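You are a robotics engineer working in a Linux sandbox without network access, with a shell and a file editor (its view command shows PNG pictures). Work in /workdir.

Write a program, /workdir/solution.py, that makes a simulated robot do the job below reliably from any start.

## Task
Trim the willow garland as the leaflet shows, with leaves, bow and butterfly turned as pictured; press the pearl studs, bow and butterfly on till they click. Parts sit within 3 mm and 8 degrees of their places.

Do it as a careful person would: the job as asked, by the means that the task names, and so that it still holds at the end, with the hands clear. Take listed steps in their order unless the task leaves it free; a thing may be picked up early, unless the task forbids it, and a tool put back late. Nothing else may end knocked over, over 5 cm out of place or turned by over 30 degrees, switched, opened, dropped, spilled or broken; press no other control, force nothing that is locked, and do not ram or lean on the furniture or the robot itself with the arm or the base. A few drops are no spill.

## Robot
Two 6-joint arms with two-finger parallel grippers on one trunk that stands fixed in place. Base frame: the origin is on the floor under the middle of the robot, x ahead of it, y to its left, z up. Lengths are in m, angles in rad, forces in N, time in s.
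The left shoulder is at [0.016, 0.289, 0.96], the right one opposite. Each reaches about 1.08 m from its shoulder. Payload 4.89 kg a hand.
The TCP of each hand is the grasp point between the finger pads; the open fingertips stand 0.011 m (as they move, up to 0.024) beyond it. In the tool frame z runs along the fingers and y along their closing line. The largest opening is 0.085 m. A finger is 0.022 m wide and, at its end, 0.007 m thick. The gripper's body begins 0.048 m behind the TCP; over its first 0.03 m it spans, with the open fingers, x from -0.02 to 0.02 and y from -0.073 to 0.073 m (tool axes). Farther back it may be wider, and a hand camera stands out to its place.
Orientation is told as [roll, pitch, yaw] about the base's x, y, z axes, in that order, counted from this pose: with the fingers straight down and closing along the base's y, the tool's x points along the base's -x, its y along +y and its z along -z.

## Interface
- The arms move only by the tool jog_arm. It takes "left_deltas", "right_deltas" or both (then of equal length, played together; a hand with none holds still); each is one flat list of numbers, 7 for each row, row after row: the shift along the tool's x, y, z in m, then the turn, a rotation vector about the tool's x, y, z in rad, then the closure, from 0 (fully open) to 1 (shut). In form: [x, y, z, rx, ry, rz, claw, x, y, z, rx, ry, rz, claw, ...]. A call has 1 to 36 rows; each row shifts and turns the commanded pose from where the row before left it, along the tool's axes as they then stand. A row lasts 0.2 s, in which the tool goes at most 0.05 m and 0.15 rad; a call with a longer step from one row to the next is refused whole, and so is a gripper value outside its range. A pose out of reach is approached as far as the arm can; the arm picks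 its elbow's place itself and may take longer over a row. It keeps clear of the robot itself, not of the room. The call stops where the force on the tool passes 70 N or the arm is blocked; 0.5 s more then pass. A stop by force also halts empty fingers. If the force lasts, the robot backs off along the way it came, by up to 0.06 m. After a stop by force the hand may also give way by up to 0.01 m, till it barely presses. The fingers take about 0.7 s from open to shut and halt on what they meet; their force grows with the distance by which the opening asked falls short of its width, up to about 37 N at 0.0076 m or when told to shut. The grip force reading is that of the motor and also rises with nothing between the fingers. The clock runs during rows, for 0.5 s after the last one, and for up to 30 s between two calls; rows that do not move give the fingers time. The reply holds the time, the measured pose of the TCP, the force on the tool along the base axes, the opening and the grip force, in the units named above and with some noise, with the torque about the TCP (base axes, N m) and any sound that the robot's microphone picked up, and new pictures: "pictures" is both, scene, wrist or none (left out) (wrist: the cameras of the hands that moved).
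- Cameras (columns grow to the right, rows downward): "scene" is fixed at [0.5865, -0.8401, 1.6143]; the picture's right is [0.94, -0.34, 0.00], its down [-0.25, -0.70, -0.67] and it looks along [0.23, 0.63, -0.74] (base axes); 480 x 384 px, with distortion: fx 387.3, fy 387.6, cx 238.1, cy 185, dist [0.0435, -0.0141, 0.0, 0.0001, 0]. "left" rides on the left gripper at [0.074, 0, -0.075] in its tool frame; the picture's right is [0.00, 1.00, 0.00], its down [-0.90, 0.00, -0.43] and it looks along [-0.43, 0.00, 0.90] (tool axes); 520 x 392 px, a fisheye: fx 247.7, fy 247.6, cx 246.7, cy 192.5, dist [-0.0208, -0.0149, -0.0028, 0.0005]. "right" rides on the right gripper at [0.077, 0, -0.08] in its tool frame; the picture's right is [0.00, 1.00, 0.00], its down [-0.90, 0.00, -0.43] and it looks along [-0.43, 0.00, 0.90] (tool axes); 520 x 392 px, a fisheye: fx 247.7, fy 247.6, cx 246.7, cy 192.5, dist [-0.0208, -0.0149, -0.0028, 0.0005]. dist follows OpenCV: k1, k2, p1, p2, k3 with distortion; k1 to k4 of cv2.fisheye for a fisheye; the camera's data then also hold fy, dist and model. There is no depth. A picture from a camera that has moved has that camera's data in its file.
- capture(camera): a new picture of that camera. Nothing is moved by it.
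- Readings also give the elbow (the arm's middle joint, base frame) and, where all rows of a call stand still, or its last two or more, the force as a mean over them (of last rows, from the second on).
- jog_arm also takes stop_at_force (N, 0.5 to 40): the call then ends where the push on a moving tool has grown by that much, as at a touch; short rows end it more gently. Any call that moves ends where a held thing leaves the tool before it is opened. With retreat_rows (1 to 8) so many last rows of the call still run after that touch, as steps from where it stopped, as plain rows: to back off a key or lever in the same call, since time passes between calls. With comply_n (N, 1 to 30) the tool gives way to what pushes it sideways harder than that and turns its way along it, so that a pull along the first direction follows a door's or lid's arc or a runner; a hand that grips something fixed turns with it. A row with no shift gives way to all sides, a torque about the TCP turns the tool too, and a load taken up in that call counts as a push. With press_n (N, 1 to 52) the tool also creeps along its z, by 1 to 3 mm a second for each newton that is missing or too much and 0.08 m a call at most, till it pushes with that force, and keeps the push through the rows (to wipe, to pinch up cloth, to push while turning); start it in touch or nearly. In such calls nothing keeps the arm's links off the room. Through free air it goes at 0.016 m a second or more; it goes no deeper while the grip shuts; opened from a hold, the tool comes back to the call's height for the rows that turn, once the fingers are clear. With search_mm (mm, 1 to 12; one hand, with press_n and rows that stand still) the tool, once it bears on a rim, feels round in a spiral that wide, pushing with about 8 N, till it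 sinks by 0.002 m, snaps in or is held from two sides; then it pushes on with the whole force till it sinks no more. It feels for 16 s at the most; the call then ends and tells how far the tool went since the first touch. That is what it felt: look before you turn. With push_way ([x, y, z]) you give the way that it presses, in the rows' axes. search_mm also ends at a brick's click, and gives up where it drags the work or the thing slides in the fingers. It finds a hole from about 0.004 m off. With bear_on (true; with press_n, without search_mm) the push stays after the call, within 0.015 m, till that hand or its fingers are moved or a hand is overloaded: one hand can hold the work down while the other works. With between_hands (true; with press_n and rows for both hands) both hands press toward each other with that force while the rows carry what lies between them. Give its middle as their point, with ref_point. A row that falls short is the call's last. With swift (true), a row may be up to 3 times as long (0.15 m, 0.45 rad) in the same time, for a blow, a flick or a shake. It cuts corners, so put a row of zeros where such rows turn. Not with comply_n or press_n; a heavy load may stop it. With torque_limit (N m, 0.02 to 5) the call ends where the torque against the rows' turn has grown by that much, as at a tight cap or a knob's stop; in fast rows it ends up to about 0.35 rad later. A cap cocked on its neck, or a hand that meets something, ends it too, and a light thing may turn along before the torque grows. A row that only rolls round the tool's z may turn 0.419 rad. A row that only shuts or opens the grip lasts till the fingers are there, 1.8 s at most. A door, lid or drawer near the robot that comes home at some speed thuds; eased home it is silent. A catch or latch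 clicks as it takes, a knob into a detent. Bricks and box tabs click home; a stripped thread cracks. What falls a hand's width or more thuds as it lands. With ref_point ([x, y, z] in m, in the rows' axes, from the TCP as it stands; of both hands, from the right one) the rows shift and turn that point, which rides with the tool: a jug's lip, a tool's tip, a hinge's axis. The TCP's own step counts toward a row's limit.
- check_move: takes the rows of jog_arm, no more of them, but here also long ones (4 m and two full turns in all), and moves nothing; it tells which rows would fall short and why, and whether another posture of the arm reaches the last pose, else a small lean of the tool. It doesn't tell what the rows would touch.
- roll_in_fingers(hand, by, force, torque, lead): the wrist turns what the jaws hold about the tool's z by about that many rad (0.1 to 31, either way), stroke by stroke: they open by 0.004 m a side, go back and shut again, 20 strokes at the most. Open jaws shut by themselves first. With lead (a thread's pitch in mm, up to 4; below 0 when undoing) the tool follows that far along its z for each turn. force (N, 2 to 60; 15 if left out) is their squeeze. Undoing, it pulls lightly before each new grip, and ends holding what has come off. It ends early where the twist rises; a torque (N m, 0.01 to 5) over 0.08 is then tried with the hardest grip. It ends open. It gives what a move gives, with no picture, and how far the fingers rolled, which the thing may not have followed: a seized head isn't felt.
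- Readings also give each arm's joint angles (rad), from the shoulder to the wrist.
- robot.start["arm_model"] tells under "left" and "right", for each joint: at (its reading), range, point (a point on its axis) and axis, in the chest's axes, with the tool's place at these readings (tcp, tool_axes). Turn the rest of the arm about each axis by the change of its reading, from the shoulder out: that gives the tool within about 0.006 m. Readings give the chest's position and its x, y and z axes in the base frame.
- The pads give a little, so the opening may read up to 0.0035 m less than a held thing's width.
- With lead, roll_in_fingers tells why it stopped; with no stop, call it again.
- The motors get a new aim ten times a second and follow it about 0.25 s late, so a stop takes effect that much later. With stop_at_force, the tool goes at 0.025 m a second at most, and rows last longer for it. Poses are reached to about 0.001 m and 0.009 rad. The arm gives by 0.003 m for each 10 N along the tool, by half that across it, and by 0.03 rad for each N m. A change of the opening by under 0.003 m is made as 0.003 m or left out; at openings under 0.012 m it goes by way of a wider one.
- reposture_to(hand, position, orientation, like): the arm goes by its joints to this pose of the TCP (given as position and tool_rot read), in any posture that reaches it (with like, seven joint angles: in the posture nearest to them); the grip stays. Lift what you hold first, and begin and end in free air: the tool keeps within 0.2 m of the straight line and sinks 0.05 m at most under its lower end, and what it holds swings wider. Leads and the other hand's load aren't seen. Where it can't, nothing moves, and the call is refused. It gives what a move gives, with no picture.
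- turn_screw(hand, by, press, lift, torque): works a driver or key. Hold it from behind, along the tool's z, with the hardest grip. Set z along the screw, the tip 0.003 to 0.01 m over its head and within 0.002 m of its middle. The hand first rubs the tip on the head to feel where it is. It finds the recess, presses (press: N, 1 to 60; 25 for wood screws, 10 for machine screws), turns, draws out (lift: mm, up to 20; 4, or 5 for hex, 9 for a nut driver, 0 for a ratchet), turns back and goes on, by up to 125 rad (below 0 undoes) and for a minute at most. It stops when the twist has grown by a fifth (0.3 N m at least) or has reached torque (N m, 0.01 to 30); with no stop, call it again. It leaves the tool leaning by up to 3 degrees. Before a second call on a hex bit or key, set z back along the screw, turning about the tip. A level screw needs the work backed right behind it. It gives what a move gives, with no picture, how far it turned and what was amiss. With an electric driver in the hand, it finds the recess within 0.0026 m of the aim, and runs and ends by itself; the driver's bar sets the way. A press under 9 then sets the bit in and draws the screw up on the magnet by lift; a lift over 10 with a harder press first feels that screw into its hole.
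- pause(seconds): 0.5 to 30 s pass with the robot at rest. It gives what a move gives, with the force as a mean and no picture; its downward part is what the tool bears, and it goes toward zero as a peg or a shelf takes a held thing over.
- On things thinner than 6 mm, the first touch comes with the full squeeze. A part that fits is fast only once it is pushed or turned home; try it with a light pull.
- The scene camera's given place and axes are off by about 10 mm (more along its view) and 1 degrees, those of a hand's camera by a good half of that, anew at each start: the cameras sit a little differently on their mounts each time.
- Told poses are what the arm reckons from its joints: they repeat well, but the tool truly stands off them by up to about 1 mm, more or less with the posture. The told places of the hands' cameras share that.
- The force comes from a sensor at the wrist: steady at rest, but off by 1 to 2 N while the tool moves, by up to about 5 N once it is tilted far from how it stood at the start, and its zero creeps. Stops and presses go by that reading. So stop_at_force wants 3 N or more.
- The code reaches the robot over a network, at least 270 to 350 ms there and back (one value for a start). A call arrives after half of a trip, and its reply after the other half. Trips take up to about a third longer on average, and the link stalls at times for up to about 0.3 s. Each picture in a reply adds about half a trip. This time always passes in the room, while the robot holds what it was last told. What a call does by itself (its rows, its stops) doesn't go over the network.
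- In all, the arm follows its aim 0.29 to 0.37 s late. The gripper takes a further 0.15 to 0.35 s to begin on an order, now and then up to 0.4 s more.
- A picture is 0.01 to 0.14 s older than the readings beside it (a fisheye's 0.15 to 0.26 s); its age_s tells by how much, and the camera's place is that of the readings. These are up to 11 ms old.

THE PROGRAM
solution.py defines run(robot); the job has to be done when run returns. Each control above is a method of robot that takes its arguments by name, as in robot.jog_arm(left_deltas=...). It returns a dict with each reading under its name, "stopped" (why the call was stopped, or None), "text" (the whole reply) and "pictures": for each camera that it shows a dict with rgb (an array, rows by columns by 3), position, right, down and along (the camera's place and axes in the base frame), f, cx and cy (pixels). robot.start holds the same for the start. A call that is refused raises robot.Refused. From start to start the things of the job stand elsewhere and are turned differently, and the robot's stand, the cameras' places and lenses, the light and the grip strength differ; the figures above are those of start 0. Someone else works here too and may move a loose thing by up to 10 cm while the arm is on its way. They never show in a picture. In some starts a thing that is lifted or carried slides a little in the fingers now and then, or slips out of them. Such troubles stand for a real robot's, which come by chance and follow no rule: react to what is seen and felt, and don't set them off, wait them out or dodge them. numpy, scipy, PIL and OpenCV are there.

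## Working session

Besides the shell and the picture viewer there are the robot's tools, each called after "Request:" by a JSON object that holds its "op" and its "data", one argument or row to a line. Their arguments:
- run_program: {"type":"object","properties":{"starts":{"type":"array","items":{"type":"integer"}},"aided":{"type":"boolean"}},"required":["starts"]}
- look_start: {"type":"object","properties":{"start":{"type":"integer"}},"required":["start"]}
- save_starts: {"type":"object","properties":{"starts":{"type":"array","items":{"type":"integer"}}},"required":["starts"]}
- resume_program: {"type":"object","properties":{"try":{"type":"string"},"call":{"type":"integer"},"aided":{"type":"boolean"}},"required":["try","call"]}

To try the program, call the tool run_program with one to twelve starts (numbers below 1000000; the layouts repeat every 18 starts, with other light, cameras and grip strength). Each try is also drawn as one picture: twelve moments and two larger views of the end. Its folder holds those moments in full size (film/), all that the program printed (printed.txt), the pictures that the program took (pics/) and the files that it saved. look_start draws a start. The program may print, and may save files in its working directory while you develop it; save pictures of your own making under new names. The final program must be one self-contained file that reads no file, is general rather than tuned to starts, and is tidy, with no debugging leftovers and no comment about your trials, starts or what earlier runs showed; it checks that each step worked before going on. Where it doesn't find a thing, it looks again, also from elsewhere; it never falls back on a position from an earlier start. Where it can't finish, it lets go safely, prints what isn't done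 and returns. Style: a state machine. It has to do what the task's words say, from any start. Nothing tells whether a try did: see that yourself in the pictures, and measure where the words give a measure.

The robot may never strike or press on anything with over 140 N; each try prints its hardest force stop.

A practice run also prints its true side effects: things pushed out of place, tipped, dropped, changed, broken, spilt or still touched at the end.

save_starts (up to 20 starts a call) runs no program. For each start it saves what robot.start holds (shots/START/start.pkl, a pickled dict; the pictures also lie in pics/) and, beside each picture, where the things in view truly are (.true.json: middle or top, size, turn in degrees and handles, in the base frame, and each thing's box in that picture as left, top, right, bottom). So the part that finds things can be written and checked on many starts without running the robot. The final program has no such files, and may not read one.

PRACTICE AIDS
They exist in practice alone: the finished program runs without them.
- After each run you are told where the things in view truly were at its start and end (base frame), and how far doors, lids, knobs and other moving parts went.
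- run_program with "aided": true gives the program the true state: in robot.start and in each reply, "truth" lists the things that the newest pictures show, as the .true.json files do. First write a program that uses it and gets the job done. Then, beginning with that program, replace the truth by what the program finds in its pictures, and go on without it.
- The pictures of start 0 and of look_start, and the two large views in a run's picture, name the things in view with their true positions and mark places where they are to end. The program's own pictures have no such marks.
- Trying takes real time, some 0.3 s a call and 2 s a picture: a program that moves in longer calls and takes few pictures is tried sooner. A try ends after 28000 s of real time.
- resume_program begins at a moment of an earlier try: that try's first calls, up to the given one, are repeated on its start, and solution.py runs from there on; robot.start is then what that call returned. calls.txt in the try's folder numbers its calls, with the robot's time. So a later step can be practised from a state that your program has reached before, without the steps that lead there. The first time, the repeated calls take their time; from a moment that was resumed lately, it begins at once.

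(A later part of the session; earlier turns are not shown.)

Request:
{"op": "run_program", "data": {
  "starts": [3001,3002,3003,3004,3005,3006,3007,3008,3009,3010,3011,3012]
}}

```text
start 3001: the program ran to its end; ended at 882 s after 329 calls; force stops 0; side effects: none; picture: runs/032_start3001/film.png
truly, at the start (base frame, m): willow ring middle [0.794, -0.024, 0.772], turned -79.0 degrees; leaf pair middle [0.592, 0.147, 0.745], turned 101.0 degrees; leaf pair middle [0.562, 0.267, 0.745], turned 89.0 degrees; leaf pair middle [0.695, -0.247, 0.745], turned -84.0 degrees; leaf pair middle [0.728, -0.398, 0.745], turned -78.0 degrees; lace frill middle [0.671, 0.331, 0.745], turned -79.0 degrees; lace frill middle [1.008, -0.431, 0.745], turned 159.0 degrees; pink wooden flower middle [0.727, 0.181, 0.745], turned -61.0 degrees; pink wooden flower middle [0.8, -0.335, 0.745], turned -71.0 degrees; yellow wooden flower middle [0.87, -0.162, 0.745], turned -19.0 degrees; yellow wooden flower middle [0.897, 0.303, 0.745], turned -139.0 degrees; purple wooden flower middle [0.857, -0.271, 0.745], turned -1.0 degrees; purple wooden flower middle [0.649, 0.227, 0.745], turned -11.0 degrees; pearl stud middle [0.814, 0.347, 0.749], turned -12.0 degrees; pearl stud middle [0.999, -0.26, 0.749], turned 40.0 degrees; pearl stud middle [0.9, -0.227, 0.749], turned 148.0 degrees
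truly, at the end (base frame, m): willow ring middle [0.794, -0.022, 0.772], turned -79.0 degrees; leaf pair middle [0.852, 0.064, 0.779], turned -124.0 degrees; leaf pair middle [0.707, 0.037, 0.779], turned 146.0 degrees; leaf pair middle [0.735, -0.109, 0.779], turned 56.0 degrees; leaf pair middle [0.88, -0.081, 0.779], turned -35.0 degrees; lace frill middle [0.774, 0.081, 0.779], turned -99.0 degrees; lace frill middle [0.813, -0.125, 0.779], turned -179.0 degrees; pink wooden flower middle [0.707, 0.037, 0.79], turned -95.0 degrees; pink wooden flower middle [0.735, -0.109, 0.79], turned -64.0 degrees; yellow wooden flower middle [0.813, -0.125, 0.79], turned 161.0 degrees; yellow wooden flower middle [0.774, 0.081, 0.79], turned -139.0 degrees; purple wooden flower middle [0.88, -0.081, 0.79], turned 23.0 degrees; purple wooden flower middle [0.853, 0.065, 0.79], turned -4.0 degrees; pearl stud middle [0.774, 0.081, 0.804], turned -33.0 degrees; pearl stud middle [0.88, -0.081, 0.804], turned 40.0 degrees; pearl stud middle [0.813, -0.125, 0.804], turned 166.0 degrees
The garland is trimmed.

start 3002: the program ran to its end; ended at 948 s after 332 calls; force stops 0; side effects: none; picture: runs/032_start3002/film.png
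truly, at the start (base frame, m): willow ring middle [0.799, -0.017, 0.772], turned -83.0 degrees; leaf pair middle [0.619, 0.146, 0.745], turned -73.0 degrees; leaf pair middle [0.603, 0.326, 0.745], turned 111.0 degrees; leaf pair middle [0.703, -0.253, 0.745], turned -79.0 degrees; leaf pair middle [0.684, -0.357, 0.745], turned 110.0 degrees; lace frill middle [0.95, 0.448, 0.745], turned -70.0 degrees; lace frill middle [0.771, -0.461, 0.745], turned 151.0 degrees; pink wooden flower middle [0.927, 0.252, 0.745], turned -156.0 degrees; pink wooden flower middle [0.794, -0.331, 0.745], turned 22.0 degrees; yellow wooden flower middle [0.967, -0.321, 0.745], turned -97.0 degrees; yellow wooden flower middle [0.718, 0.321, 0.745], turned 124.0 degrees; purple wooden flower middle [0.873, -0.283, 0.745], turned 128.0 degrees; purple wooden flower middle [0.687, 0.245, 0.745], turned -128.0 degrees; pearl stud middle [0.569, 0.207, 0.749], turned -137.0 degrees; pearl stud middle [0.961, -0.405, 0.749], turned -82.0 degrees; pearl stud middle [0.856, -0.385, 0.749], turned -74.0 degrees
truly, at the end (base frame, m): willow ring middle [0.799, -0.016, 0.772], turned -84.0 degrees; leaf pair middle [0.718, 0.05, 0.779], turned -38.0 degrees; leaf pair middle [0.865, 0.066, 0.779], turned -129.0 degrees; leaf pair middle [0.881, -0.081, 0.779], turned -39.0 degrees; leaf pair middle [0.734, -0.097, 0.779], turned -129.0 degrees; lace frill middle [0.788, 0.089, 0.779], turned -103.0 degrees; lace frill middle [0.811, -0.119, 0.779], turned 176.0 degrees; pink wooden flower middle [0.717, 0.05, 0.79], turned 142.0 degrees; pink wooden flower middle [0.734, -0.097, 0.79], turned -9.0 degrees; yellow wooden flower middle [0.811, -0.119, 0.79], turned -84.0 degrees; yellow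 wooden flower middle [0.788, 0.089, 0.79], turned 96.0 degrees; purple wooden flower middle [0.881, -0.081, 0.79], turned 141.0 degrees; purple wooden flower middle [0.865, 0.067, 0.79], turned -129.0 degrees; pearl stud middle [0.788, 0.089, 0.804], turned -140.0 degrees; pearl stud middle [0.881, -0.081, 0.804], turned -61.0 degrees; pearl stud middle [0.734, -0.098, 0.804], turned -52.0 degrees
Setback: the fingers did not come down round the leaf pair
Setback: the butterfly cannot be put on as it is held
The garland is trimmed.

start 3003: the program ran to its end; ended at 934 s after 345 calls; force stops 0; side effects: none; picture: runs/032_start3003/film.png
truly, at the start (base frame, m): willow ring middle [0.83, -0.059, 0.772], turned -79.0 degrees; leaf pair middle [0.654, 0.11, 0.745], turned -73.0 degrees; leaf pair middle [0.632, 0.258, 0.745], turned 64.0 degrees; leaf pair middle [0.762, -0.344, 0.745], turned -83.0 degrees; leaf pair middle [0.786, -0.494, 0.745], turned -40.0 degrees; lace frill middle [0.764, 0.335, 0.745], turned -136.0 degrees; lace frill middle [0.886, -0.407, 0.745], turned -112.0 degrees; pink wooden flower middle [0.73, 0.115, 0.745], turned -66.0 degrees; pink wooden flower middle [1.018, -0.376, 0.745], turned 32.0 degrees; yellow wooden flower middle [0.885, -0.197, 0.745], turned -35.0 degrees; yellow wooden flower middle [0.841, 0.149, 0.745], turned 5.0 degrees; purple wooden flower middle [0.939, -0.264, 0.745], turned -48.0 degrees; purple wooden flower middle [0.745, 0.218, 0.745], turned -23.0 degrees; pearl stud middle [0.908, 0.364, 0.749], turned -103.0 degrees; pearl stud middle [1.077, -0.295, 0.749], turned -46.0 degrees; pearl stud middle [0.697, -0.236, 0.749], turned 98.0 degrees
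truly, at the end (base frame, m): willow ring middle [0.83, -0.061, 0.772], turned -79.0 degrees; leaf pair middle [0.743, -0.003, 0.779], turned -34.0 degrees; leaf pair middle [0.889, 0.027, 0.779], turned 56.0 degrees; leaf pair middle [0.917, -0.119, 0.779], turned -34.0 degrees; leaf pair middle [0.772, -0.149, 0.779], turned 56.0 degrees; lace frill middle [0.81, 0.042, 0.779], turned -159.0 degrees; lace frill middle [0.85, -0.164, 0.779], turned -99.0 degrees; pink wooden flower middle [0.743, -0.003, 0.79], turned -94.0 degrees; pink wooden flower middle [0.772, -0.148, 0.79], turned 56.0 degrees; yellow wooden flower middle [0.851, -0.164, 0.79], turned -139.0 degrees; yellow wooden flower middle [0.809, 0.042, 0.79], turned 41.0 degrees; purple wooden flower middle [0.918, -0.12, 0.79], turned -34.0 degrees; purple wooden flower middle [0.889, 0.026, 0.79], turned -4.0 degrees; pearl stud middle [0.81, 0.042, 0.804], turned -131.0 degrees; pearl stud middle [0.917, -0.119, 0.804], turned -50.0 degrees; pearl stud middle [0.85, -0.164, 0.804], turned 109.0 degrees
The garland is trimmed.

start 3004: the program ran to its end; ended at 924 s after 331 calls; force stops 0; side effects: none; picture: runs/032_start3004/film.png
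truly, at the start (base frame, m): willow ring middle [0.794, -0.024, 0.772], turned -79.0 degrees; leaf pair middle [0.639, 0.145, 0.745], turned -8.0 degrees; leaf pair middle [0.591, 0.243, 0.745], turned 64.0 degrees; leaf pair middle [0.694, -0.275, 0.745], turned -59.0 degrees; leaf pair middle [1.05, -0.397, 0.745], turned 174.0 degrees; lace frill middle [0.63, 0.356, 0.745], turned 118.0 degrees; lace frill middle [0.781, -0.348, 0.745], turned -102.0 degrees; pink wooden flower middle [0.76, 0.426, 0.745], turned 18.0 degrees; pink wooden flower middle [0.884, -0.386, 0.745], turned 42.0 degrees; yellow wooden flower middle [0.799, -0.217, 0.745], turned -33.0 degrees; yellow wooden flower middle [0.703, 0.206, 0.745], turned 24.0 degrees; purple wooden flower middle [0.952, -0.183, 0.745], turned -146.0 degrees; purple wooden flower middle [0.872, 0.369, 0.745], turned 122.0 degrees; pearl stud middle [0.862, 0.282, 0.749], turned 90.0 degrees; pearl stud middle [0.93, -0.316, 0.749], turned -75.0 degrees; pearl stud middle [0.936, -0.419, 0.749], turned 11.0 degrees
truly, at the end (base frame, m): willow ring middle [0.793, -0.024, 0.772], turned -79.0 degrees; leaf pair middle [0.851, 0.063, 0.779], turned 56.0 degrees; leaf pair middle [0.706, 0.034, 0.779], turned -34.0 degrees; leaf pair middle [0.735, -0.111, 0.779], turned 56.0 degrees; leaf pair middle [0.88, -0.083, 0.779], turned 146.0 degrees; lace frill middle [0.773, 0.079, 0.779], turned 102.0 degrees; lace frill middle [0.813, -0.127, 0.779], turned -78.0 degrees; pink wooden flower middle [0.706, 0.034, 0.79], turned -34.0 degrees; pink wooden flower middle [0.735, -0.111, 0.79], turned 57.0 degrees; yellow wooden flower middle [0.813, -0.127, 0.79], turned -79.0 degrees; yellow wooden flower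 middle [0.773, 0.078, 0.79], turned 41.0 degrees; purple wooden flower middle [0.88, -0.082, 0.79], turned -155.0 degrees; purple wooden flower middle [0.852, 0.063, 0.79], turned 116.0 degrees; pearl stud middle [0.773, 0.079, 0.804], turned 72.0 degrees; pearl stud middle [0.88, -0.083, 0.804], turned -58.0 degrees; pearl stud middle [0.814, -0.127, 0.804], turned 32.0 degrees
Setback: the fingers did not come down round the pearl stud
The garland is trimmed.

start 3005: the program ran to its end; ended at 884 s after 328 calls; force stops 0; side effects: none; picture: runs/032_start3005/film.png
truly, at the start (base frame, m): willow ring middle [0.816, -0.035, 0.772], turned -81.0 degrees; leaf pair middle [0.908, 0.207, 0.745], turned -13.0 degrees; leaf pair middle [0.55, 0.303, 0.745], turned 105.0 degrees; leaf pair middle [0.693, -0.267, 0.745], turned -110.0 degrees; leaf pair middle [0.995, -0.262, 0.745], turned 33.0 degrees; lace frill middle [0.671, 0.331, 0.745], turned -79.0 degrees; lace frill middle [1.052, -0.414, 0.745], turned -170.0 degrees; pink wooden flower middle [0.68, 0.161, 0.745], turned -60.0 degrees; pink wooden flower middle [0.786, -0.321, 0.745], turned -25.0 degrees; yellow wooden flower middle [0.822, -0.223, 0.745], turned -37.0 degrees; yellow wooden flower middle [0.59, 0.149, 0.745], turned -135.0 degrees; purple wooden flower middle [0.943, -0.394, 0.745], turned -135.0 degrees; purple wooden flower middle [0.823, 0.352, 0.745], turned 63.0 degrees; pearl stud middle [0.594, 0.074, 0.749], turned -82.0 degrees; pearl stud middle [0.743, -0.384, 0.749], turned 32.0 degrees; pearl stud middle [0.98, -0.197, 0.749], turned 159.0 degrees
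truly, at the end (base frame, m): willow ring middle [0.818, -0.034, 0.772], turned -82.0 degrees; leaf pair middle [0.881, 0.049, 0.779], turned 56.0 degrees; leaf pair middle [0.735, 0.029, 0.779], turned 140.0 degrees; leaf pair middle [0.754, -0.118, 0.779], turned -129.0 degrees; leaf pair middle [0.902, -0.098, 0.779], turned -35.0 degrees; lace frill middle [0.804, 0.07, 0.779], turned -101.0 degrees; lace frill middle [0.832, -0.139, 0.779], turned -162.0 degrees; pink wooden flower middle [0.735, 0.029, 0.79], turned -97.0 degrees; pink wooden flower middle [0.754, -0.118, 0.79], turned -9.0 degrees; yellow wooden flower middle [0.832, -0.139, 0.79], turned -83.0 degrees; yellow wooden flower middle [0.804, 0.069, 0.79], turned -141.0 degrees; purple wooden flower middle [0.901, -0.098, 0.79], turned -95.0 degrees; purple wooden flower middle [0.881, 0.049, 0.79], turned 54.0 degrees; pearl stud middle [0.735, 0.029, 0.804], turned -80.0 degrees; pearl stud middle [0.754, -0.118, 0.804], turned 51.0 degrees; pearl stud middle [0.901, -0.098, 0.804], turned 161.0 degrees
Setback: the leaf pair slipped out
The garland is trimmed.

start 3006: the program ran to its end; ended at 1039 s after 274 calls; force stops 0; side effects: none; picture: runs/032_start3006/film.png
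truly, at the start (base frame, m): willow ring middle [0.794, -0.095, 0.772], turned -77.0 degrees; leaf pair middle [0.618, 0.02, 0.745], turned 44.0 degrees; leaf pair middle [0.585, 0.12, 0.745], turned 104.0 degrees; leaf pair middle [0.712, -0.31, 0.745], turned -56.0 degrees; leaf pair middle [0.738, -0.478, 0.745], turned -58.0 degrees; lace frill middle [0.666, 0.257, 0.745], turned -70.0 degrees; lace frill middle [0.955, -0.534, 0.745], turned 158.0 degrees; pink wooden flower middle [0.694, 0.079, 0.745], turned -66.0 degrees; pink wooden flower middle [0.957, -0.293, 0.745], turned 172.0 degrees; yellow wooden flower middle [0.772, -0.139, 0.745], turned -70.0 degrees; yellow wooden flower middle [0.817, 0.12, 0.745], turned 4.0 degrees; purple wooden flower middle [0.847, -0.43, 0.745], turned -43.0 degrees; purple wooden flower middle [0.829, 0.296, 0.745], turned -104.0 degrees; pearl stud middle [0.858, 0.164, 0.749], turned 45.0 degrees; pearl stud middle [1.008, -0.257, 0.749], turned 34.0 degrees; pearl stud middle [0.785, -0.564, 0.749], turned -147.0 degrees
truly, at the end (base frame, m): willow ring middle [0.794, -0.095, 0.772], turned -77.0 degrees; leaf pair middle [0.85, -0.006, 0.779], turned 58.0 degrees; leaf pair middle [0.705, -0.039, 0.779], turned 148.0 degrees; leaf pair middle [0.883, -0.151, 0.779], turned -32.0 degrees; leaf pair middle [0.739, -0.184, 0.779], turned 57.0 degrees; lace frill middle [0.666, 0.257, 0.745], turned -70.0 degrees; lace frill middle [0.955, -0.534, 0.745], turned 158.0 degrees; pink wooden flower middle [0.694, 0.079, 0.745], turned -66.0 degrees; pink wooden flower middle [0.957, -0.293, 0.745], turned 172.0 degrees; yellow wooden flower middle [0.811, -0.089, 0.745], turned -100.0 degrees; yellow wooden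 flower middle [0.817, 0.12, 0.745], turned 4.0 degrees; purple wooden flower middle [0.847, -0.43, 0.745], turned -43.0 degrees; purple wooden flower middle [0.829, 0.296, 0.745], turned -104.0 degrees; pearl stud middle [0.858, 0.164, 0.749], turned 45.0 degrees; pearl stud middle [1.008, -0.257, 0.749], turned 34.0 degrees; pearl stud middle [0.785, -0.564, 0.749], turned -147.0 degrees
Setback: the lace frill is not where it was
Setback: the lace frill is not where it was
Setback: the fingers did not come down round the lace frill
Setback: the lace frill is not where it was
Setback: the lace frill is not where it was
Setback: the lace frill is not where it was
Setback: the lace frill is not where it was
Setback: the fingers did not come down round the lace frill
Setback: the lace frill is not where it was
Setback: the lace frill is not where it was
Setback: the lace frill is not where it was
Giving up: the lace frill is not where it was
Not done: the lace frill on seat 2 is missing, the lace frill on seat 6 is missing, the purple flower on seat 1 is missing, the yellow flower on seat 2 is missing, the pink flower on seat 3 is missing, the pink flower on seat 5 is missing, the yellow flower on seat 6 is missing, the purple flower on seat 7 is missing, the pearl stud on seat 1 is missing, the pearl stud on seat 2 is missing, the pearl stud on seat 3 is missing, the pearl stud on seat 5 is missing, the pearl stud on seat 6 is missing, the pearl stud on seat 7 is missing, the butterfly on seat 0 is missing, the bow on seat 4 is missing

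start 3007: the program ran to its end; ended at 885 s after 335 calls; force stops 0; side effects: none; picture: runs/032_start3007/film.png
truly, at the start (base frame, m): willow ring middle [0.808, -0.019, 0.772], turned -84.0 degrees; leaf pair middle [0.626, 0.134, 0.745], turned -72.0 degrees; leaf pair middle [0.603, 0.279, 0.745], turned -83.0 degrees; leaf pair middle [0.691, -0.24, 0.745], turned -66.0 degrees; leaf pair middle [0.718, -0.365, 0.745], turned -73.0 degrees; lace frill middle [0.685, 0.368, 0.745], turned 32.0 degrees; lace frill middle [0.764, -0.491, 0.745], turned -82.0 degrees; pink wooden flower middle [0.702, 0.158, 0.745], turned -62.0 degrees; pink wooden flower middle [0.79, -0.318, 0.745], turned 11.0 degrees; yellow wooden flower middle [0.779, -0.179, 0.745], turned -48.0 degrees; yellow wooden flower middle [0.759, 0.286, 0.745], turned -175.0 degrees; purple wooden flower middle [0.938, -0.231, 0.745], turned -25.0 degrees; purple wooden flower middle [0.665, 0.221, 0.745], turned -17.0 degrees; pearl stud middle [0.812, 0.357, 0.749], turned 13.0 degrees; pearl stud middle [0.919, -0.338, 0.749], turned 164.0 degrees; pearl stud middle [0.846, -0.28, 0.749], turned 140.0 degrees
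truly, at the end (base frame, m): willow ring middle [0.807, -0.018, 0.772], turned -85.0 degrees; leaf pair middle [0.874, 0.063, 0.779], turned 51.0 degrees; leaf pair middle [0.726, 0.049, 0.779], turned -40.0 degrees; leaf pair middle [0.74, -0.098, 0.779], turned 51.0 degrees; leaf pair middle [0.888, -0.084, 0.779], turned -39.0 degrees; lace frill middle [0.797, 0.086, 0.779], turned 16.0 degrees; lace frill middle [0.818, -0.122, 0.779], turned -44.0 degrees; pink wooden flower middle [0.726, 0.049, 0.79], turned -100.0 degrees; pink wooden flower middle [0.741, -0.099, 0.79], turned -9.0 degrees; yellow wooden flower middle [0.818, -0.122, 0.79], turned -84.0 degrees; yellow wooden flower middle [0.797, 0.086, 0.79], turned 155.0 degrees; purple wooden flower middle [0.889, -0.084, 0.79], turned 21.0 degrees; purple wooden flower middle [0.874, 0.063, 0.79], turned -9.0 degrees; pearl stud middle [0.726, 0.049, 0.804], turned -17.0 degrees; pearl stud middle [0.818, -0.122, 0.804], turned 179.0 degrees; pearl stud middle [0.741, -0.099, 0.804], turned 151.0 degrees
Setback: the bow slipped out
The garland is trimmed.

start 3008: the program ran to its end; ended at 895 s after 330 calls; force stops 0; side effects: none; picture: runs/032_start3008/film.png
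truly, at the start (base frame, m): willow ring middle [0.83, -0.059, 0.772], turned -79.0 degrees; leaf pair middle [0.654, 0.11, 0.745], turned -73.0 degrees; leaf pair middle [0.641, 0.261, 0.745], turned 109.0 degrees; leaf pair middle [0.69, -0.214, 0.745], turned 129.0 degrees; leaf pair middle [1.05, -0.465, 0.745], turned 9.0 degrees; lace frill middle [0.894, 0.241, 0.745], turned -140.0 degrees; lace frill middle [0.815, -0.505, 0.745], turned 48.0 degrees; pink wooden flower middle [0.73, 0.115, 0.745], turned -66.0 degrees; pink wooden flower middle [0.979, -0.339, 0.745], turned 10.0 degrees; yellow wooden flower middle [0.848, -0.383, 0.745], turned -4.0 degrees; yellow wooden flower middle [0.816, 0.155, 0.745], turned 13.0 degrees; purple wooden flower middle [0.825, -0.238, 0.745], turned -61.0 degrees; purple wooden flower middle [0.753, 0.369, 0.745], turned 126.0 degrees; pearl stud middle [0.827, 0.278, 0.749], turned -137.0 degrees; pearl stud middle [0.902, -0.437, 0.749], turned 18.0 degrees; pearl stud middle [1.082, -0.297, 0.749], turned 135.0 degrees
truly, at the end (base frame, m): willow ring middle [0.827, -0.062, 0.772], turned -78.0 degrees; leaf pair middle [0.739, -0.005, 0.779], turned -33.0 degrees; leaf pair middle [0.885, 0.026, 0.779], turned -124.0 degrees; leaf pair middle [0.769, -0.149, 0.779], turned -123.0 degrees; leaf pair middle [0.915, -0.119, 0.779], turned -33.0 degrees; lace frill middle [0.806, 0.041, 0.779], turned -158.0 degrees; lace frill middle [0.848, -0.165, 0.779], turned 82.0 degrees; pink wooden flower middle [0.739, -0.004, 0.79], turned -93.0 degrees; pink wooden flower middle [0.769, -0.15, 0.79], turned -3.0 degrees; yellow wooden flower middle [0.848, -0.165, 0.79], turned -18.0 degrees; yellow wooden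 flower middle [0.806, 0.041, 0.79], turned 42.0 degrees; purple wooden flower middle [0.915, -0.12, 0.79], turned -93.0 degrees; purple wooden flower middle [0.885, 0.025, 0.79], turned 117.0 degrees; pearl stud middle [0.885, 0.026, 0.804], turned -150.0 degrees; pearl stud middle [0.849, -0.165, 0.804], turned 38.0 degrees; pearl stud middle [0.915, -0.12, 0.804], turned -141.0 degrees
The garland is trimmed.

start 3009: the program ran to its end; ended at 859 s after 320 calls; force stops 0; side effects: none; picture: runs/032_start3009/film.png
truly, at the start (base frame, m): willow ring middle [0.805, -0.037, 0.772], turned -76.0 degrees; leaf pair middle [0.716, 0.201, 0.745], turned -63.0 degrees; leaf pair middle [0.561, 0.232, 0.745], turned 100.0 degrees; leaf pair middle [0.695, -0.247, 0.745], turned -84.0 degrees; leaf pair middle [0.718, -0.365, 0.745], turned -73.0 degrees; lace frill middle [0.672, 0.337, 0.745], turned 146.0 degrees; lace frill middle [0.827, -0.41, 0.745], turned 132.0 degrees; pink wooden flower middle [0.694, 0.15, 0.745], turned -66.0 degrees; pink wooden flower middle [0.783, -0.306, 0.745], turned 12.0 degrees; yellow wooden flower middle [1.023, -0.3, 0.745], turned -46.0 degrees; yellow wooden flower middle [0.887, 0.313, 0.745], turned -67.0 degrees; purple wooden flower middle [0.954, -0.23, 0.745], turned -5.0 degrees; purple wooden flower middle [0.777, 0.272, 0.745], turned 37.0 degrees; pearl stud middle [0.926, 0.402, 0.749], turned -146.0 degrees; pearl stud middle [0.984, -0.447, 0.749], turned 40.0 degrees; pearl stud middle [0.878, -0.48, 0.749], turned -127.0 degrees
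truly, at the end (base frame, m): willow ring middle [0.804, -0.037, 0.772], turned -76.0 degrees; leaf pair middle [0.858, 0.053, 0.779], turned 59.0 degrees; leaf pair middle [0.714, 0.018, 0.779], turned 149.0 degrees; leaf pair middle [0.894, -0.091, 0.779], turned -31.0 degrees; leaf pair middle [0.749, -0.126, 0.779], turned 59.0 degrees; lace frill middle [0.779, 0.066, 0.779], turned 124.0 degrees; lace frill middle [0.829, -0.139, 0.779], turned 144.0 degrees; pink wooden flower middle [0.714, 0.018, 0.79], turned -91.0 degrees; pink wooden flower middle [0.749, -0.126, 0.79], turned -2.0 degrees; yellow wooden flower middle [0.829, -0.139, 0.79], turned -16.0 degrees; yellow wooden flower middle [0.779, 0.066, 0.79], turned -76.0 degrees; purple wooden flower middle [0.893, -0.091, 0.79], turned 30.0 degrees; purple wooden flower middle [0.858, 0.053, 0.79], turned 59.0 degrees; pearl stud middle [0.779, 0.065, 0.804], turned -173.0 degrees; pearl stud middle [0.894, -0.091, 0.804], turned 60.0 degrees; pearl stud middle [0.829, -0.139, 0.804], turned -102.0 degrees
The garland is trimmed.

start 3010: the program ran to its end; ended at 861 s after 312 calls; force stops 0; side effects: none; picture: runs/032_start3010/film.png
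truly, at the start (base frame, m): willow ring middle [0.794, -0.095, 0.772], turned -79.0 degrees; leaf pair middle [0.614, 0.071, 0.745], turned -81.0 degrees; leaf pair middle [0.583, 0.181, 0.745], turned -156.0 degrees; leaf pair middle [0.728, -0.339, 0.745], turned -66.0 degrees; leaf pair middle [0.737, -0.563, 0.745], turned 136.0 degrees; lace frill middle [0.701, 0.258, 0.745], turned -64.0 degrees; lace frill middle [0.79, -0.452, 0.745], turned -82.0 degrees; pink wooden flower middle [0.694, 0.079, 0.745], turned -66.0 degrees; pink wooden flower middle [0.931, -0.301, 0.745], turned 118.0 degrees; yellow wooden flower middle [0.792, -0.278, 0.745], turned -64.0 degrees; yellow wooden flower middle [0.905, 0.335, 0.745], turned -117.0 degrees; purple wooden flower middle [1.045, -0.405, 0.745], turned -63.0 degrees; purple wooden flower middle [0.726, 0.14, 0.745], turned -51.0 degrees; pearl stud middle [0.824, 0.263, 0.749], turned 120.0 degrees; pearl stud middle [0.955, -0.437, 0.749], turned 100.0 degrees; pearl stud middle [1.014, -0.309, 0.749], turned -161.0 degrees
truly, at the end (base frame, m): willow ring middle [0.795, -0.095, 0.772], turned -80.0 degrees; leaf pair middle [0.856, -0.009, 0.779], turned -124.0 degrees; leaf pair middle [0.71, -0.035, 0.779], turned 142.0 degrees; leaf pair middle [0.882, -0.155, 0.779], turned -32.0 degrees; leaf pair middle [0.735, -0.182, 0.779], turned -125.0 degrees; lace frill middle [0.778, 0.008, 0.779], turned -83.0 degrees; lace frill middle [0.814, -0.199, 0.779], turned -58.0 degrees; pink wooden flower middle [0.71, -0.035, 0.79], turned -98.0 degrees; pink wooden flower middle [0.735, -0.181, 0.79], turned 115.0 degrees; yellow wooden flower middle [0.814, -0.199, 0.79], turned -138.0 degrees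; yellow wooden flower middle [0.778, 0.008, 0.79], turned -143.0 degrees; purple wooden flower middle [0.881, -0.155, 0.79], turned -92.0 degrees; purple wooden flower middle [0.856, -0.009, 0.79], turned -124.0 degrees; pearl stud middle [0.856, -0.009, 0.804], turned 105.0 degrees; pearl stud middle [0.814, -0.199, 0.804], turned 119.0 degrees; pearl stud middle [0.881, -0.156, 0.804], turned -164.0 degrees
The garland is trimmed.

start 3011: the program ran to its end; ended at 877 s after 323 calls; force stops 0; side effects: none; picture: runs/032_start3011/film.png
truly, at the start (base frame, m): willow ring middle [0.794, -0.113, 0.772], turned -88.0 degrees; leaf pair middle [0.62, 0.057, 0.745], turned -80.0 degrees; leaf pair middle [0.646, 0.281, 0.745], turned -60.0 degrees; leaf pair middle [0.906, -0.518, 0.745], turned 171.0 degrees; leaf pair middle [0.745, -0.482, 0.745], turned 2.0 degrees; lace frill middle [0.924, 0.227, 0.745], turned -146.0 degrees; lace frill middle [1.005, -0.477, 0.745], turned 154.0 degrees; pink wooden flower middle [0.694, 0.079, 0.745], turned -66.0 degrees; pink wooden flower middle [0.807, -0.556, 0.745], turned 153.0 degrees; yellow wooden flower middle [0.66, -0.305, 0.745], turned 112.0 degrees; yellow wooden flower middle [0.795, 0.065, 0.745], turned -25.0 degrees; purple wooden flower middle [0.844, -0.374, 0.745], turned 138.0 degrees; purple wooden flower middle [0.621, 0.199, 0.745], turned 48.0 degrees; pearl stud middle [0.569, 0.278, 0.749], turned -77.0 degrees; pearl stud middle [0.998, -0.276, 0.749], turned -151.0 degrees; pearl stud middle [0.918, -0.326, 0.749], turned 59.0 degrees
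truly, at the end (base frame, m): willow ring middle [0.792, -0.112, 0.772], turned -88.0 degrees; leaf pair middle [0.716, -0.04, 0.779], turned -43.0 degrees; leaf pair middle [0.864, -0.035, 0.779], turned 48.0 degrees; leaf pair middle [0.868, -0.183, 0.779], turned 137.0 degrees; leaf pair middle [0.72, -0.188, 0.779], turned 47.0 degrees; lace frill middle [0.789, -0.007, 0.779], turned -168.0 degrees; lace frill middle [0.795, -0.216, 0.779], turned 173.0 degrees; pink wooden flower middle [0.715, -0.04, 0.79], turned -103.0 degrees; pink wooden flower middle [0.72, -0.188, 0.79], turned 167.0 degrees; yellow wooden flower middle [0.795, -0.216, 0.79], turned 152.0 degrees; yellow wooden flower middle [0.789, -0.007, 0.79], turned 32.0 degrees; purple wooden flower middle [0.869, -0.183, 0.79], turned 136.0 degrees; purple wooden flower middle [0.864, -0.036, 0.79], turned -14.0 degrees; pearl stud middle [0.789, -0.007, 0.804], turned -91.0 degrees; pearl stud middle [0.869, -0.184, 0.804], turned -150.0 degrees; pearl stud middle [0.795, -0.217, 0.804], turned 61.0 degrees
The garland is trimmed.

start 3012: the program ran to its end; ended at 932 s after 333 calls; force stops 0; side effects: none; picture: runs/032_start3012/film.png
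truly, at the start (base frame, m): willow ring middle [0.804, -0.02, 0.772], turned -90.0 degrees; leaf pair middle [0.868, 0.247, 0.745], turned 47.0 degrees; leaf pair middle [0.598, 0.226, 0.745], turned -84.0 degrees; leaf pair middle [0.689, -0.294, 0.745], turned 108.0 degrees; leaf pair middle [0.741, -0.368, 0.745], turned 54.0 degrees; lace frill middle [0.671, 0.331, 0.745], turned -79.0 degrees; lace frill middle [1.028, -0.393, 0.745], turned -137.0 degrees; pink wooden flower middle [0.816, 0.373, 0.745], turned 92.0 degrees; pink wooden flower middle [0.859, -0.309, 0.745], turned -36.0 degrees; yellow wooden flower middle [0.76, -0.217, 0.745], turned -55.0 degrees; yellow wooden flower middle [0.796, 0.146, 0.745], turned -17.0 degrees; purple wooden flower middle [0.96, -0.282, 0.745], turned -20.0 degrees; purple wooden flower middle [0.673, 0.171, 0.745], turned 167.0 degrees; pearl stud middle [0.594, 0.379, 0.749], turned -151.0 degrees; pearl stud middle [0.761, -0.475, 0.749], turned 69.0 degrees; pearl stud middle [0.956, -0.151, 0.749], turned -112.0 degrees
truly, at the end (base frame, m): willow ring middle [0.804, -0.023, 0.772], turned -90.0 degrees; leaf pair middle [0.878, 0.051, 0.779], turned 45.0 degrees; leaf pair middle [0.73, 0.051, 0.779], turned -45.0 degrees; leaf pair middle [0.731, -0.097, 0.779], turned -135.0 degrees; leaf pair middle [0.878, -0.097, 0.779], turned -45.0 degrees; lace frill middle [0.804, 0.082, 0.779], turned -89.0 degrees; lace frill middle [0.804, -0.128, 0.779], turned -129.0 degrees; pink wooden flower middle [0.73, 0.051, 0.79], turned 15.0 degrees; pink wooden flower middle [0.731, -0.097, 0.79], turned -75.0 degrees; yellow wooden flower middle [0.805, -0.128, 0.79], turned -90.0 degrees; yellow wooden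 flower middle [0.803, 0.082, 0.79], turned 30.0 degrees; purple wooden flower middle [0.879, -0.097, 0.79], turned 15.0 degrees; purple wooden flower middle [0.878, 0.052, 0.79], turned 165.0 degrees; pearl stud middle [0.804, 0.082, 0.804], turned 179.0 degrees; pearl stud middle [0.73, -0.097, 0.804], turned 100.0 degrees; pearl stud middle [0.879, -0.097, 0.804], turned -105.0 degrees
Setback: the fingers did not come down round the leaf pair
The garland is trimmed.
```

```bash
cd /workdir && ls runs/032_start3006 && cat runs/032_start3006/calls.txt | cut -c1-170 | sed -n 60,200p; ls runs/032_start3006/pics | wc -l
```

```text
calls.txt
film
film.png
pics
printed.txt
solution.py
60 262.5 s jog_arm
61 265.3 s jog_arm
62 267.7 s jog_arm
63 272.1 s jog_arm
64 274.7 s jog_arm
65 276.5 s jog_arm
66 278.1 s jog_arm
67 282.0 s jog_arm
68 284.0 s jog_arm
69 286.3 s jog_arm
70 287.9 s jog_arm
71 290.1 s jog_arm
72 295.3 s jog_arm
73 298.4 s jog_arm
74 300.2 s jog_arm
75 302.7 s jog_arm
76 304.8 s jog_arm
77 306.6 s jog_arm
78 308.8 s jog_arm
79 314.2 s jog_arm
80 316.2 s jog_arm
81 318.4 s jog_arm
82 320.0 s jog_arm
83 322.5 s jog_arm
84 325.7 s jog_arm
85 328.8 s jog_arm
86 330.6 s jog_arm
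87 333.0 s jog_arm
88 335.0 s jog_arm
89 336.8 s jog_arm
90 338.8 s jog_arm
91 343.1 s jog_arm
92 345.1 s jog_arm
93 347.3 s jog_arm
94 348.9 s jog_arm
95 351.6 s jog_arm
96 354.8 s jog_arm
97 357.7 s jog_arm
98 359.5 s jog_arm
99 361.9 s jog_arm
100 363.9 s jog_arm
101 365.7 s jog_arm
102 367.7 s jog_arm
103 372.6 s jog_arm
104 376.3 s jog_arm
105 378.3 s jog_arm
106 380.6 s jog_arm
107 382.2 s jog_arm
108 384.7 s jog_arm
109 387.9 s jog_arm
110 391.3 s jog_arm
111 393.1 s jog_arm
112 397.0 s jog_arm
113 398.8 s jog_arm
114 401.0 s jog_arm
115 404.8 s jog_arm
116 407.2 s jog_arm
117 409.6 s jog_arm
118 412.0 s jog_arm
119 414.4 s jog_arm
120 425.0 s jog_arm
121 427.8 s jog_arm
122 430.6 s jog_arm
123 433.2 s jog_arm
124 435.9 s jog_arm
125 438.7 s jog_arm
126 447.4 s jog_arm
127 451.0 s jog_arm
128 453.4 s jog_arm
129 455.7 s jog_arm
130 458.1 s jog_arm
131 468.3 s jog_arm
132 470.9 s jog_arm
133 473.5 s jog_arm
134 476.1 s jog_arm
135 478.7 s jog_arm
136 481.1 s jog_arm
137 483.6 s jog_arm
138 486.2 s jog_arm
139 488.8 s jog_arm
140 491.1 s jog_arm
141 493.7 s jog_arm
142 496.1 s jog_arm
143 498.7 s jog_arm
144 501.2 s jog_arm
145 514.4 s jog_arm
146 516.1 s jog_arm
147 518.3 s jog_arm
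148 519.9 s jog_arm
149 521.7 s jog_arm
150 524.6 s jog_arm
151 527.0 s jog_arm
152 529.4 s jog_arm
153 531.7 s jog_arm
154 542.0 s jog_arm
155 544.8 s jog_arm
156 547.5 s jog_arm
157 550.1 s jog_arm
158 552.9 s jog_arm
159 555.7 s jog_arm
160 574.6 s jog_arm
161 578.2 s jog_arm
162 580.6 s jog_arm
163 583.0 s jog_arm
164 585.4 s jog_arm
165 609.9 s jog_arm
166 612.4 s jog_arm
167 615.0 s jog_arm
168 617.6 s jog_arm
169 620.2 s jog_arm
170 622.6 s jog_arm
171 625.1 s jog_arm
172 627.7 s jog_arm
173 630.3 s jog_arm
174 632.7 s jog_arm
175 635.3 s jog_arm
176 637.6 s jog_arm
177 640.3 s jog_arm
178 642.9 s jog_arm
179 655.3 s jog_arm
180 658.9 s jog_arm
181 661.3 s jog_arm
182 663.7 s jog_arm
183 666.1 s jog_arm
184 678.0 s jog_arm
185 680.8 s jog_arm
186 683.6 s jog_arm
187 686.2 s jog_arm
188 689.0 s jog_arm
189 691.8 s jog_arm
190 708.5 s jog_arm
191 712.7 s jog_arm
192 715.1 s jog_arm
193 717.5 s jog_arm
194 719.9 s jog_arm
195 730.5 s jog_arm
196 733.1 s jog_arm
197 735.7 s jog_arm
198 738.3 s jog_arm
199 740.9 s jog_arm
200 743.3 s jog_arm
454
```

View /workdir/runs/032_start3006/film.png

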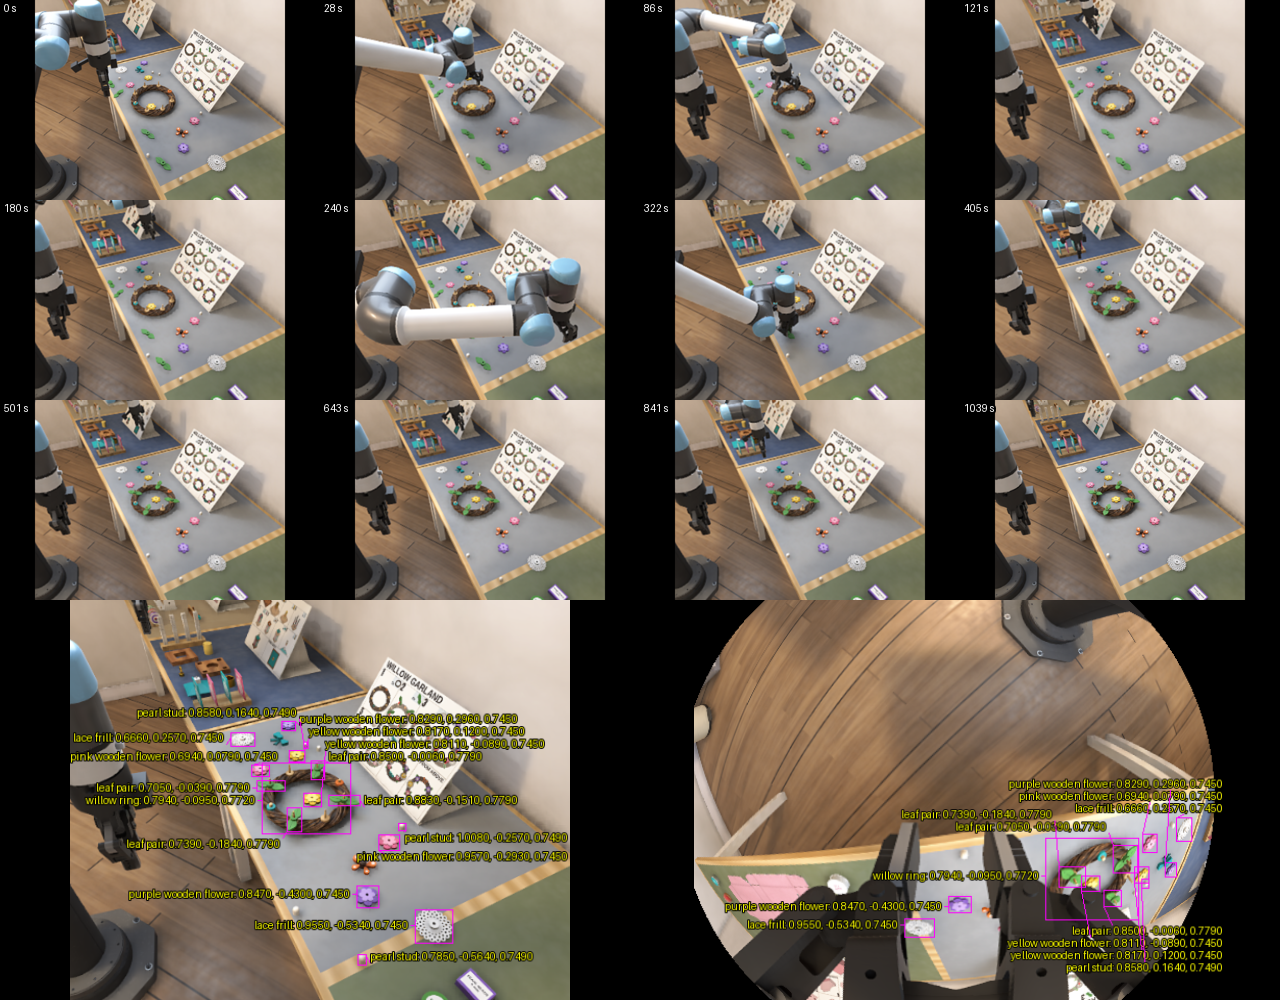

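```bash
cd /workdir && cat src/g_job.py | sed -n 1,330p
```

```text
# ---------------------------------------------------------------- the job

# Camera places (x, y) from which the ring is sought.
RING_LOOKOUTS = ((0.72, 0.08), (0.64, 0.0), (0.78, 0.2), (0.6, 0.25), (0.8, -0.05), (0.5, 0.1))
# Views of the whole ring: yaw, tilt, distance, and angle off the camera's axis.
CALIBRATION_VIEWS = ((0, 0.3, 0.23, 0), (1.3, 0.3, 0.23, 0), (2.3, -0.2, 0.21, -0.1), (0, -0.15, 0.21, -0.05),
                     (-2.3, -0.2, 0.21, -0.1), (-1.3, 0.2, 0.22, -0.05))
INSPECTION_VIEWS = ((0, 0.3, 0.24, 0), (0, 0.05, 0.24, -0.2))
# Rounds of camera places from which parts are sought: ahead of the ring, beside it, over the table, and tilt.
SURVEYS = ([(-0.15, y, 0.29, 0.0) for y in (0.04, 0.24, 0.44)] + [(0.0, y, 0.29, 0.15) for y in (0.44, 0.24, 0.04)],
           [(-0.19, y, 0.24, 0.1) for y in (-0.02, 0.12, 0.26, 0.4, 0.54)]
           + [(-0.05, y, 0.24, 0.0) for y in (0.54, 0.4, 0.26, 0.12, -0.02)]
           + [(0.07, y, 0.27, 0.2) for y in (0.05, 0.2, 0.35, 0.5)])
# Camera places from which one part is sought: ahead of where it was, beside it, and over the table.
SEARCH_VIEWS = ((-0.06, -0.08, 0.25), (-0.13, 0.0, 0.26), (-0.06, 0.08, 0.25), (0.0, 0.0, 0.24))
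NEEDED = collections.Counter(kind for parts in STEPS for kind in parts.values())
SHOULDER = 0.0213              # where the pegs get thicker, over their discs
EMPTY = 2 * MM                 # the opening under which shut fingers have nothing in them
ALLOWED_TURN = 8               # degrees by which a part may be off in the end
STEERING_PLAY = 0.085          # the angle by which a leaf lags behind pads that do not squeeze it
MOST_SETBACKS = 12             # in a row, with no part put on
MOST_TASKS = 90                # in the whole job


class Job:
    """The state machine: each state is a method that does one thing and returns the next state."""

    def __init__(self, robot):
        self.refusal = robot.Refused
        self.arms = [Arm(robot, "right"), Arm(robot, "left")]
        self.arm = self.arms[1]
        self.garland, self.parts = Garland(), []
        self.planner = Planner(self.arms, self.garland, self.parts)
        self.seat_heights = {}
        self.rest_height = max(arm.tool.p[2] for arm in self.arms)
        self.task = self.held = self.width = self.trouble = None
        self.setbacks = self.surveys = self.tasks = 0
        self.thumbed, self.flaws = set(), {}

    def step(self, state):
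        """Runs a state, and deals with a halted or refused move, or a fit that breaks down, in it."""
        try:
            return state()
        except (Halted, self.refusal, ValueError, cv2.error) as reason:
            if state in (self.give_up, self.finish):
                return self.report
            if self.held and (not self.holding() or self.threaded()):
                return self.lost
            return self.setback(f"the step was broken off ({reason})", self.back_off, 4)

    def run(self):
        state = self.find_ring
        while state:
            state = self.step(state)

    # ------------------------------------------------------------ helpers

    @property
    def travel_height(self):
        return self.garland.table + TRAVEL_HEIGHT if self.garland.pose else self.rest_height

    def go(self, pose):
        self.arm.move(*self.arm.route(pose, self.travel_height))

    def look_from(self, pose):
        return self.arm.look(*self.arm.route(pose, self.travel_height))

    def look_round(self, ways):
        """Takes views of the whole ring, from a little farther off after each setback."""
        arm, middle = self.arm, self.garland.pose.p
        arm.asked, bearing = FULLY_OPEN, arm.posture(Pose(middle, attitude(0)))[0]
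        return [self.look_from(arm.aimed_at(middle, bearing + yaw, tilt, distance + 0.01 * self.setbacks, aside))
                for yaw, tilt, distance, aside in ways]

    def rise(self):
        self.arm.move(self.arm.aim.at_height(max(self.travel_height, self.arm.aim.p[2])))

    def park(self):
        self.go(Pose(np.r_[PARKING * [1, self.arm.side], self.rest_height], attitude(0)))

    def use(self, arm):
        """Makes an arm the working one, with the other out of its way."""
        if arm is not self.arm:
            self.park()
            self.arm = arm
        if arm in self.seat_heights:
            self.garland.pose = self.garland.pose.at_height(self.seat_heights[arm])

    def setback(self, trouble, state, weight=1):
        """Notes what went wrong and goes on with a state, unless that has happened too often."""
        print("Setback:", trouble)
        self.trouble = trouble
        self.setbacks += weight
        return state if self.setbacks <= MOST_SETBACKS else self.give_up

    def wanted(self):
        """The first unfinished step, and the parts that it still wants by seat."""
        for step, parts in enumerate(STEPS):
            wanted = {seat: kind for seat, kind in parts.items() if kind not in self.garland.stacks[seat]}
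            if wanted:
                return step, wanted
        return None, {}

    def missing(self):
        """How many parts of each kind are neither on the ring nor known on the table."""
        known = itertools.chain(*self.garland.stacks, (part.sort for part in self.parts))
        return NEEDED - collections.Counter(known)

    def enlist(self, found):
        """Adds to the known parts, keeping of each kind the likeliest, as many as are needed."""
        fresh = [part for part in found if not any(part.matches(known, 12 * MM) for known in self.parts)]
        ranked = sorted(self.parts + fresh, key=lambda part: -part.likeness)
        self.parts.clear()
        for part in ranked:
            if self.missing()[part.sort]:
                self.parts.append(part)
        self.planner.table_points += [part.pose.p for part in fresh if part.likeness > 0.8 and not part.views]

    def goal(self):
        """Where the task's part is to be."""
        task = self.task
        if task.seat is None:
            return task.place
        return self.garland.place_for(task.part.kind, task.seat) @ Pose.flat([0, 0, 0], math.radians(task.spin))

    def askew(self, part, seat, slack=None):
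        """Whether a part on a seat is turned by more than some degrees; less is asked after repeated setbacks."""
        error = wrap(math.degrees(part.pose.yaw - seat_on(self.garland.pose, seat).yaw), part.kind.period or 360)
        return part.kind.pointed and abs(error) > (slack or (5 if self.setbacks < 4 else ALLOWED_TURN - 1))

    def note_flaw(self, part, seat, flaw=None):
        """Keeps for the report what is amiss with a part on a seat, if anything."""
        self.flaws[seat, part.kind] = "is turned wrongly" if self.askew(part, seat, ALLOWED_TURN) else flaw

    def take_on(self, task):
        self.task = task
        self.use(task.arm)
        self.arm.clicked = False

    def on_peg(self, height):
        """A height over the disc of the task's seat, counted from the goal instead."""
        return self.garland.pose.p[2] + height - self.goal().p[2]

    def peg_tip(self):
        return self.on_peg(seat_model(self.task.seat, ()).height)

    def threaded(self):
        """Whether the held part may be on its peg, so that raising it would lift the ring."""
        return (self.task.seat is not None and self.height() < self.peg_tip()
                and length(((self.arm.tool @ self.held).p - self.goal().p)[:2]) < 10 * MM)

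    def tool_for(self, above):
        """The tool's pose that has the held part so far above its goal."""
        return self.goal().shifted(UP * above) @ self.held.inverse()

    def height(self):
        """How far the held part is above its goal."""
        return (self.arm.tool @ self.held).p[2] - self.goal().p[2]

    def holding(self):
        return abs(self.arm.opening - self.width) < 2.5 * MM

    def let_go(self):
        self.arm.grip(self.task.hold.width * MM + 9 * MM)
        self.held = None

    def lower(self):
        """Brings the held part over its place on the table and lowers it till it touches."""
        near = self.tool_for(15 * MM)
        self.arm.move(*self.arm.route(near, self.travel_height)[:-1])
        if self.holding() and self.arm.feel(near, 5 * MM, 5.0):
            self.arm.feel(self.tool_for(-1.5 * MM))

    def hide_held(self, view):
        view.hide([(self.arm.tool @ self.held).place(self.task.part.kind.model.hull)], 4)

    def measure_held(self, view):
        """Measures the part in the fingers, then hides it in the view; tells whether it was seen."""
        kind, tool = self.task.part.kind, self.arm.tool
        part = in_hand(view, kind, tool, tool @ self.held)
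        if part.likeness > 0.5:
            self.held = tool.inverse() @ part.pose
        self.hide_held(view)
        return part.likeness > 0.5

    # ------------------------------------------------------------ states: looking

    def find_ring(self):
        for arm in self.arms:
            self.use(arm)
            for x, y in RING_LOOKOUTS:
                view = self.look_from(arm.camera_at([x, y * arm.side, self.rest_height + 0.04]))
                self.garland.pose = self.garland.discover(view)
                if self.garland.pose:
                    return self.calibrate
        self.trouble = "the ring was not found"
        return self.give_up

    def calibrate(self):
        """Finds how the working arm's camera truly sits, from views all round the ring."""
        arm, views = self.arm, self.look_round(CALIBRATION_VIEWS)
        found = calibrated(self.garland, views)
        if found is None:
            self.garland.pose = next(filter(None, map(self.garland.discover, views[::-1])), self.garland.pose)
            return self.setback("the views of the ring disagree", self.calibrate)
        arm.mount, self.garland.pose = found
        self.garland.home, self.seat_heights[arm] = self.garland.pose.p, self.garland.pose.p[2]
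        self.planner.table_points += [seat_on(self.garland.pose, seat).p for seat in range(8)]
        self.enlist(standing(self.scan(SURVEYS[0]), KINDS, self.garland))
        waiting = [other for other in self.arms if other not in self.seat_heights]
        if waiting:
            self.use(waiting[0])
        return self.calibrate if waiting else self.choose

    def scan(self, places):
        """Takes views of the working arm's side of the table."""
        arm, ring = self.arm, self.garland.pose
        arm.asked = FULLY_OPEN
        views = [self.look_from(arm.camera_at(ring.place([x, y * arm.side, z - SEAT_HEIGHT]), ring.yaw, tilt))
                 for x, y, z, tilt in places]
        self.planner.table_views += views
        return views

    def seek_out(self, views, kind):
        """Enlists the missing parts of a kind that some views show, however they lie."""
        found = sought(views, kind, self.garland, self.parts, self.missing()[kind])
        self.enlist(found)
        return found

    def survey(self):
        """Looks the whole table over again for what is missing; once work has begun, that may have fallen."""
        self.surveys += 1
        for arm in sorted(self.arms, key=lambda arm: arm is not self.arm):
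            if self.missing():
                self.use(arm)
                views = self.scan(SURVEYS[self.surveys % len(SURVEYS)])
                for kind in self.missing() if self.task else ():
                    self.seek_out(views, kind)
                self.enlist(standing(views, self.missing(), self.garland))
        return self.choose

    def search_near(self):
        """Looks for the task's part round where it was last known."""
        arm, part = self.arm, self.task.part
        if part in self.parts:
            self.parts.remove(part)
        arm.asked = FULLY_OPEN
        middle = np.r_[part.pose.p[:2], self.garland.table]
        bearing = arm.posture(Pose(middle, attitude(0)))[0]
        views = [self.look_from(arm.camera_at(middle + turn(UP * bearing) @ offset, bearing, 0.1))
                 for offset in SEARCH_VIEWS]
        self.planner.table_views += views
        seats = {view: len(self.garland.in_sight(view, self.garland.pose)) for view in views}
        best = max(views, key=seats.get)
        ring_lost = not self.garland.follow(best) and seats[best] > 3
        for found in self.seek_out(views, part.sort):
            found.shifted = part.shifted and not found.views
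        if ring_lost:
            return self.setback("the ring is not where it was", self.refind_ring)
        return self.survey if self.missing()[part.sort] else self.choose

    def choose(self):
        step, wanted = self.wanted()
        if not wanted:
            return self.inspect
        if self.missing() and not self.surveys:
            return self.survey
        self.tasks += 1
        if self.tasks > MOST_TASKS:
            self.trouble = "the job is not getting on"
            return self.give_up
        fetch = self.planner.fetching()
        if fetch:
            self.garland.home = self.garland.pose.p + fetch.shift
        task = fetch or self.planner.next_task(step, wanted, self.arm)
        if task is None:
            self.parts[:] = [part for part in self.parts if part.sort not in wanted.values()]
            names = " or ".join(dict.fromkeys(kind.name for kind in wanted.values()))
            return self.setback(f"no {names} was found within reach", self.survey, 4)
        self.take_on(task)
        if isinstance(task, Slide):
            return self.slide_ring
        if task.seat is not None and self.garland.bears(task.part, task.seat):
            return self.judge if task.part.views else self.verify
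        return self.approach

    # ------------------------------------------------------------ states: taking a part

    def approach(self):
        """Goes over the part and measures it."""
        task, part = self.task, self.task.part
        self.arm.asked = min(task.hold.width * MM + SPARE_OPENING, FULLY_OPEN)
        view = self.look_from((part.pose @ task.grasp).at_height(self.travel_height))
        view = self.garland.hidden_in(view, part.pose.p)
        least = 0.45 if part.views else part.kind.like_enough - 0.05
        found = None if part.views else recognised(view, part.kind, part.pose, 15 * MM, least)
        if found is None and (part.views or self.garland.room(part) < 0.05):
            found = measured([view], part.kind, part.pose)
        if found is None or found.likeness < least:
            self.planner.misses.append(part.pose @ task.grasp)
            return self.setback(f"the {part.kind.name} is not where it was", self.search_near)
        moved = length(part.pose.twist_to(found.pose) * [1, 1, 1, 0, 0, 0.03]) > 7 * MM
        part.pose = found.pose
        return self.setback(f"the {part.kind.name} has moved", self.choose) if moved else self.descend

    def descend(self):
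        """Brings the open fingers down round the part, and checks that it stands between them."""
        arm, part = self.arm, self.task.part
        above, pose = arm.view, part.pose @ self.task.grasp
        before = pose.shifted(0.024 * part.pose.R[:, 2])
        arm.move(arm.within_reach(before.at_height(max(before.p[2], arm.aim.p[2] - 0.02))), before)
        if arm.feel(pose, 4 * MM, 5.0) or arm.tool.p[2] - pose.p[2] < 2.5 * MM:
            views = [self.garland.hidden_in(view, part.pose.p) for view in (above, arm.look())]
            found = measured(views, part.kind, part.pose)
            if (found.likeness > 0.3 or not part.kind.shows_in_shade) and found.matches(part, 3 * MM):
                part.pose = found.pose
                return self.close
        return self.missed("did not come down round")

    def missed(self, how):
        self.planner.misses.append(self.task.part.pose @ self.task.grasp)
        self.rise()
        return self.setback(f"the fingers {how} the {self.task.part.kind.name}", self.search_near, 2)

    def close(self):
        arm, task = self.arm, self.task
        pose = task.part.pose @ task.grasp
        if length((pose.p - arm.tool.p)[:2]) > 1.5 * MM or pose.p[2] < arm.tool.p[2] - 1.2 * MM:
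```

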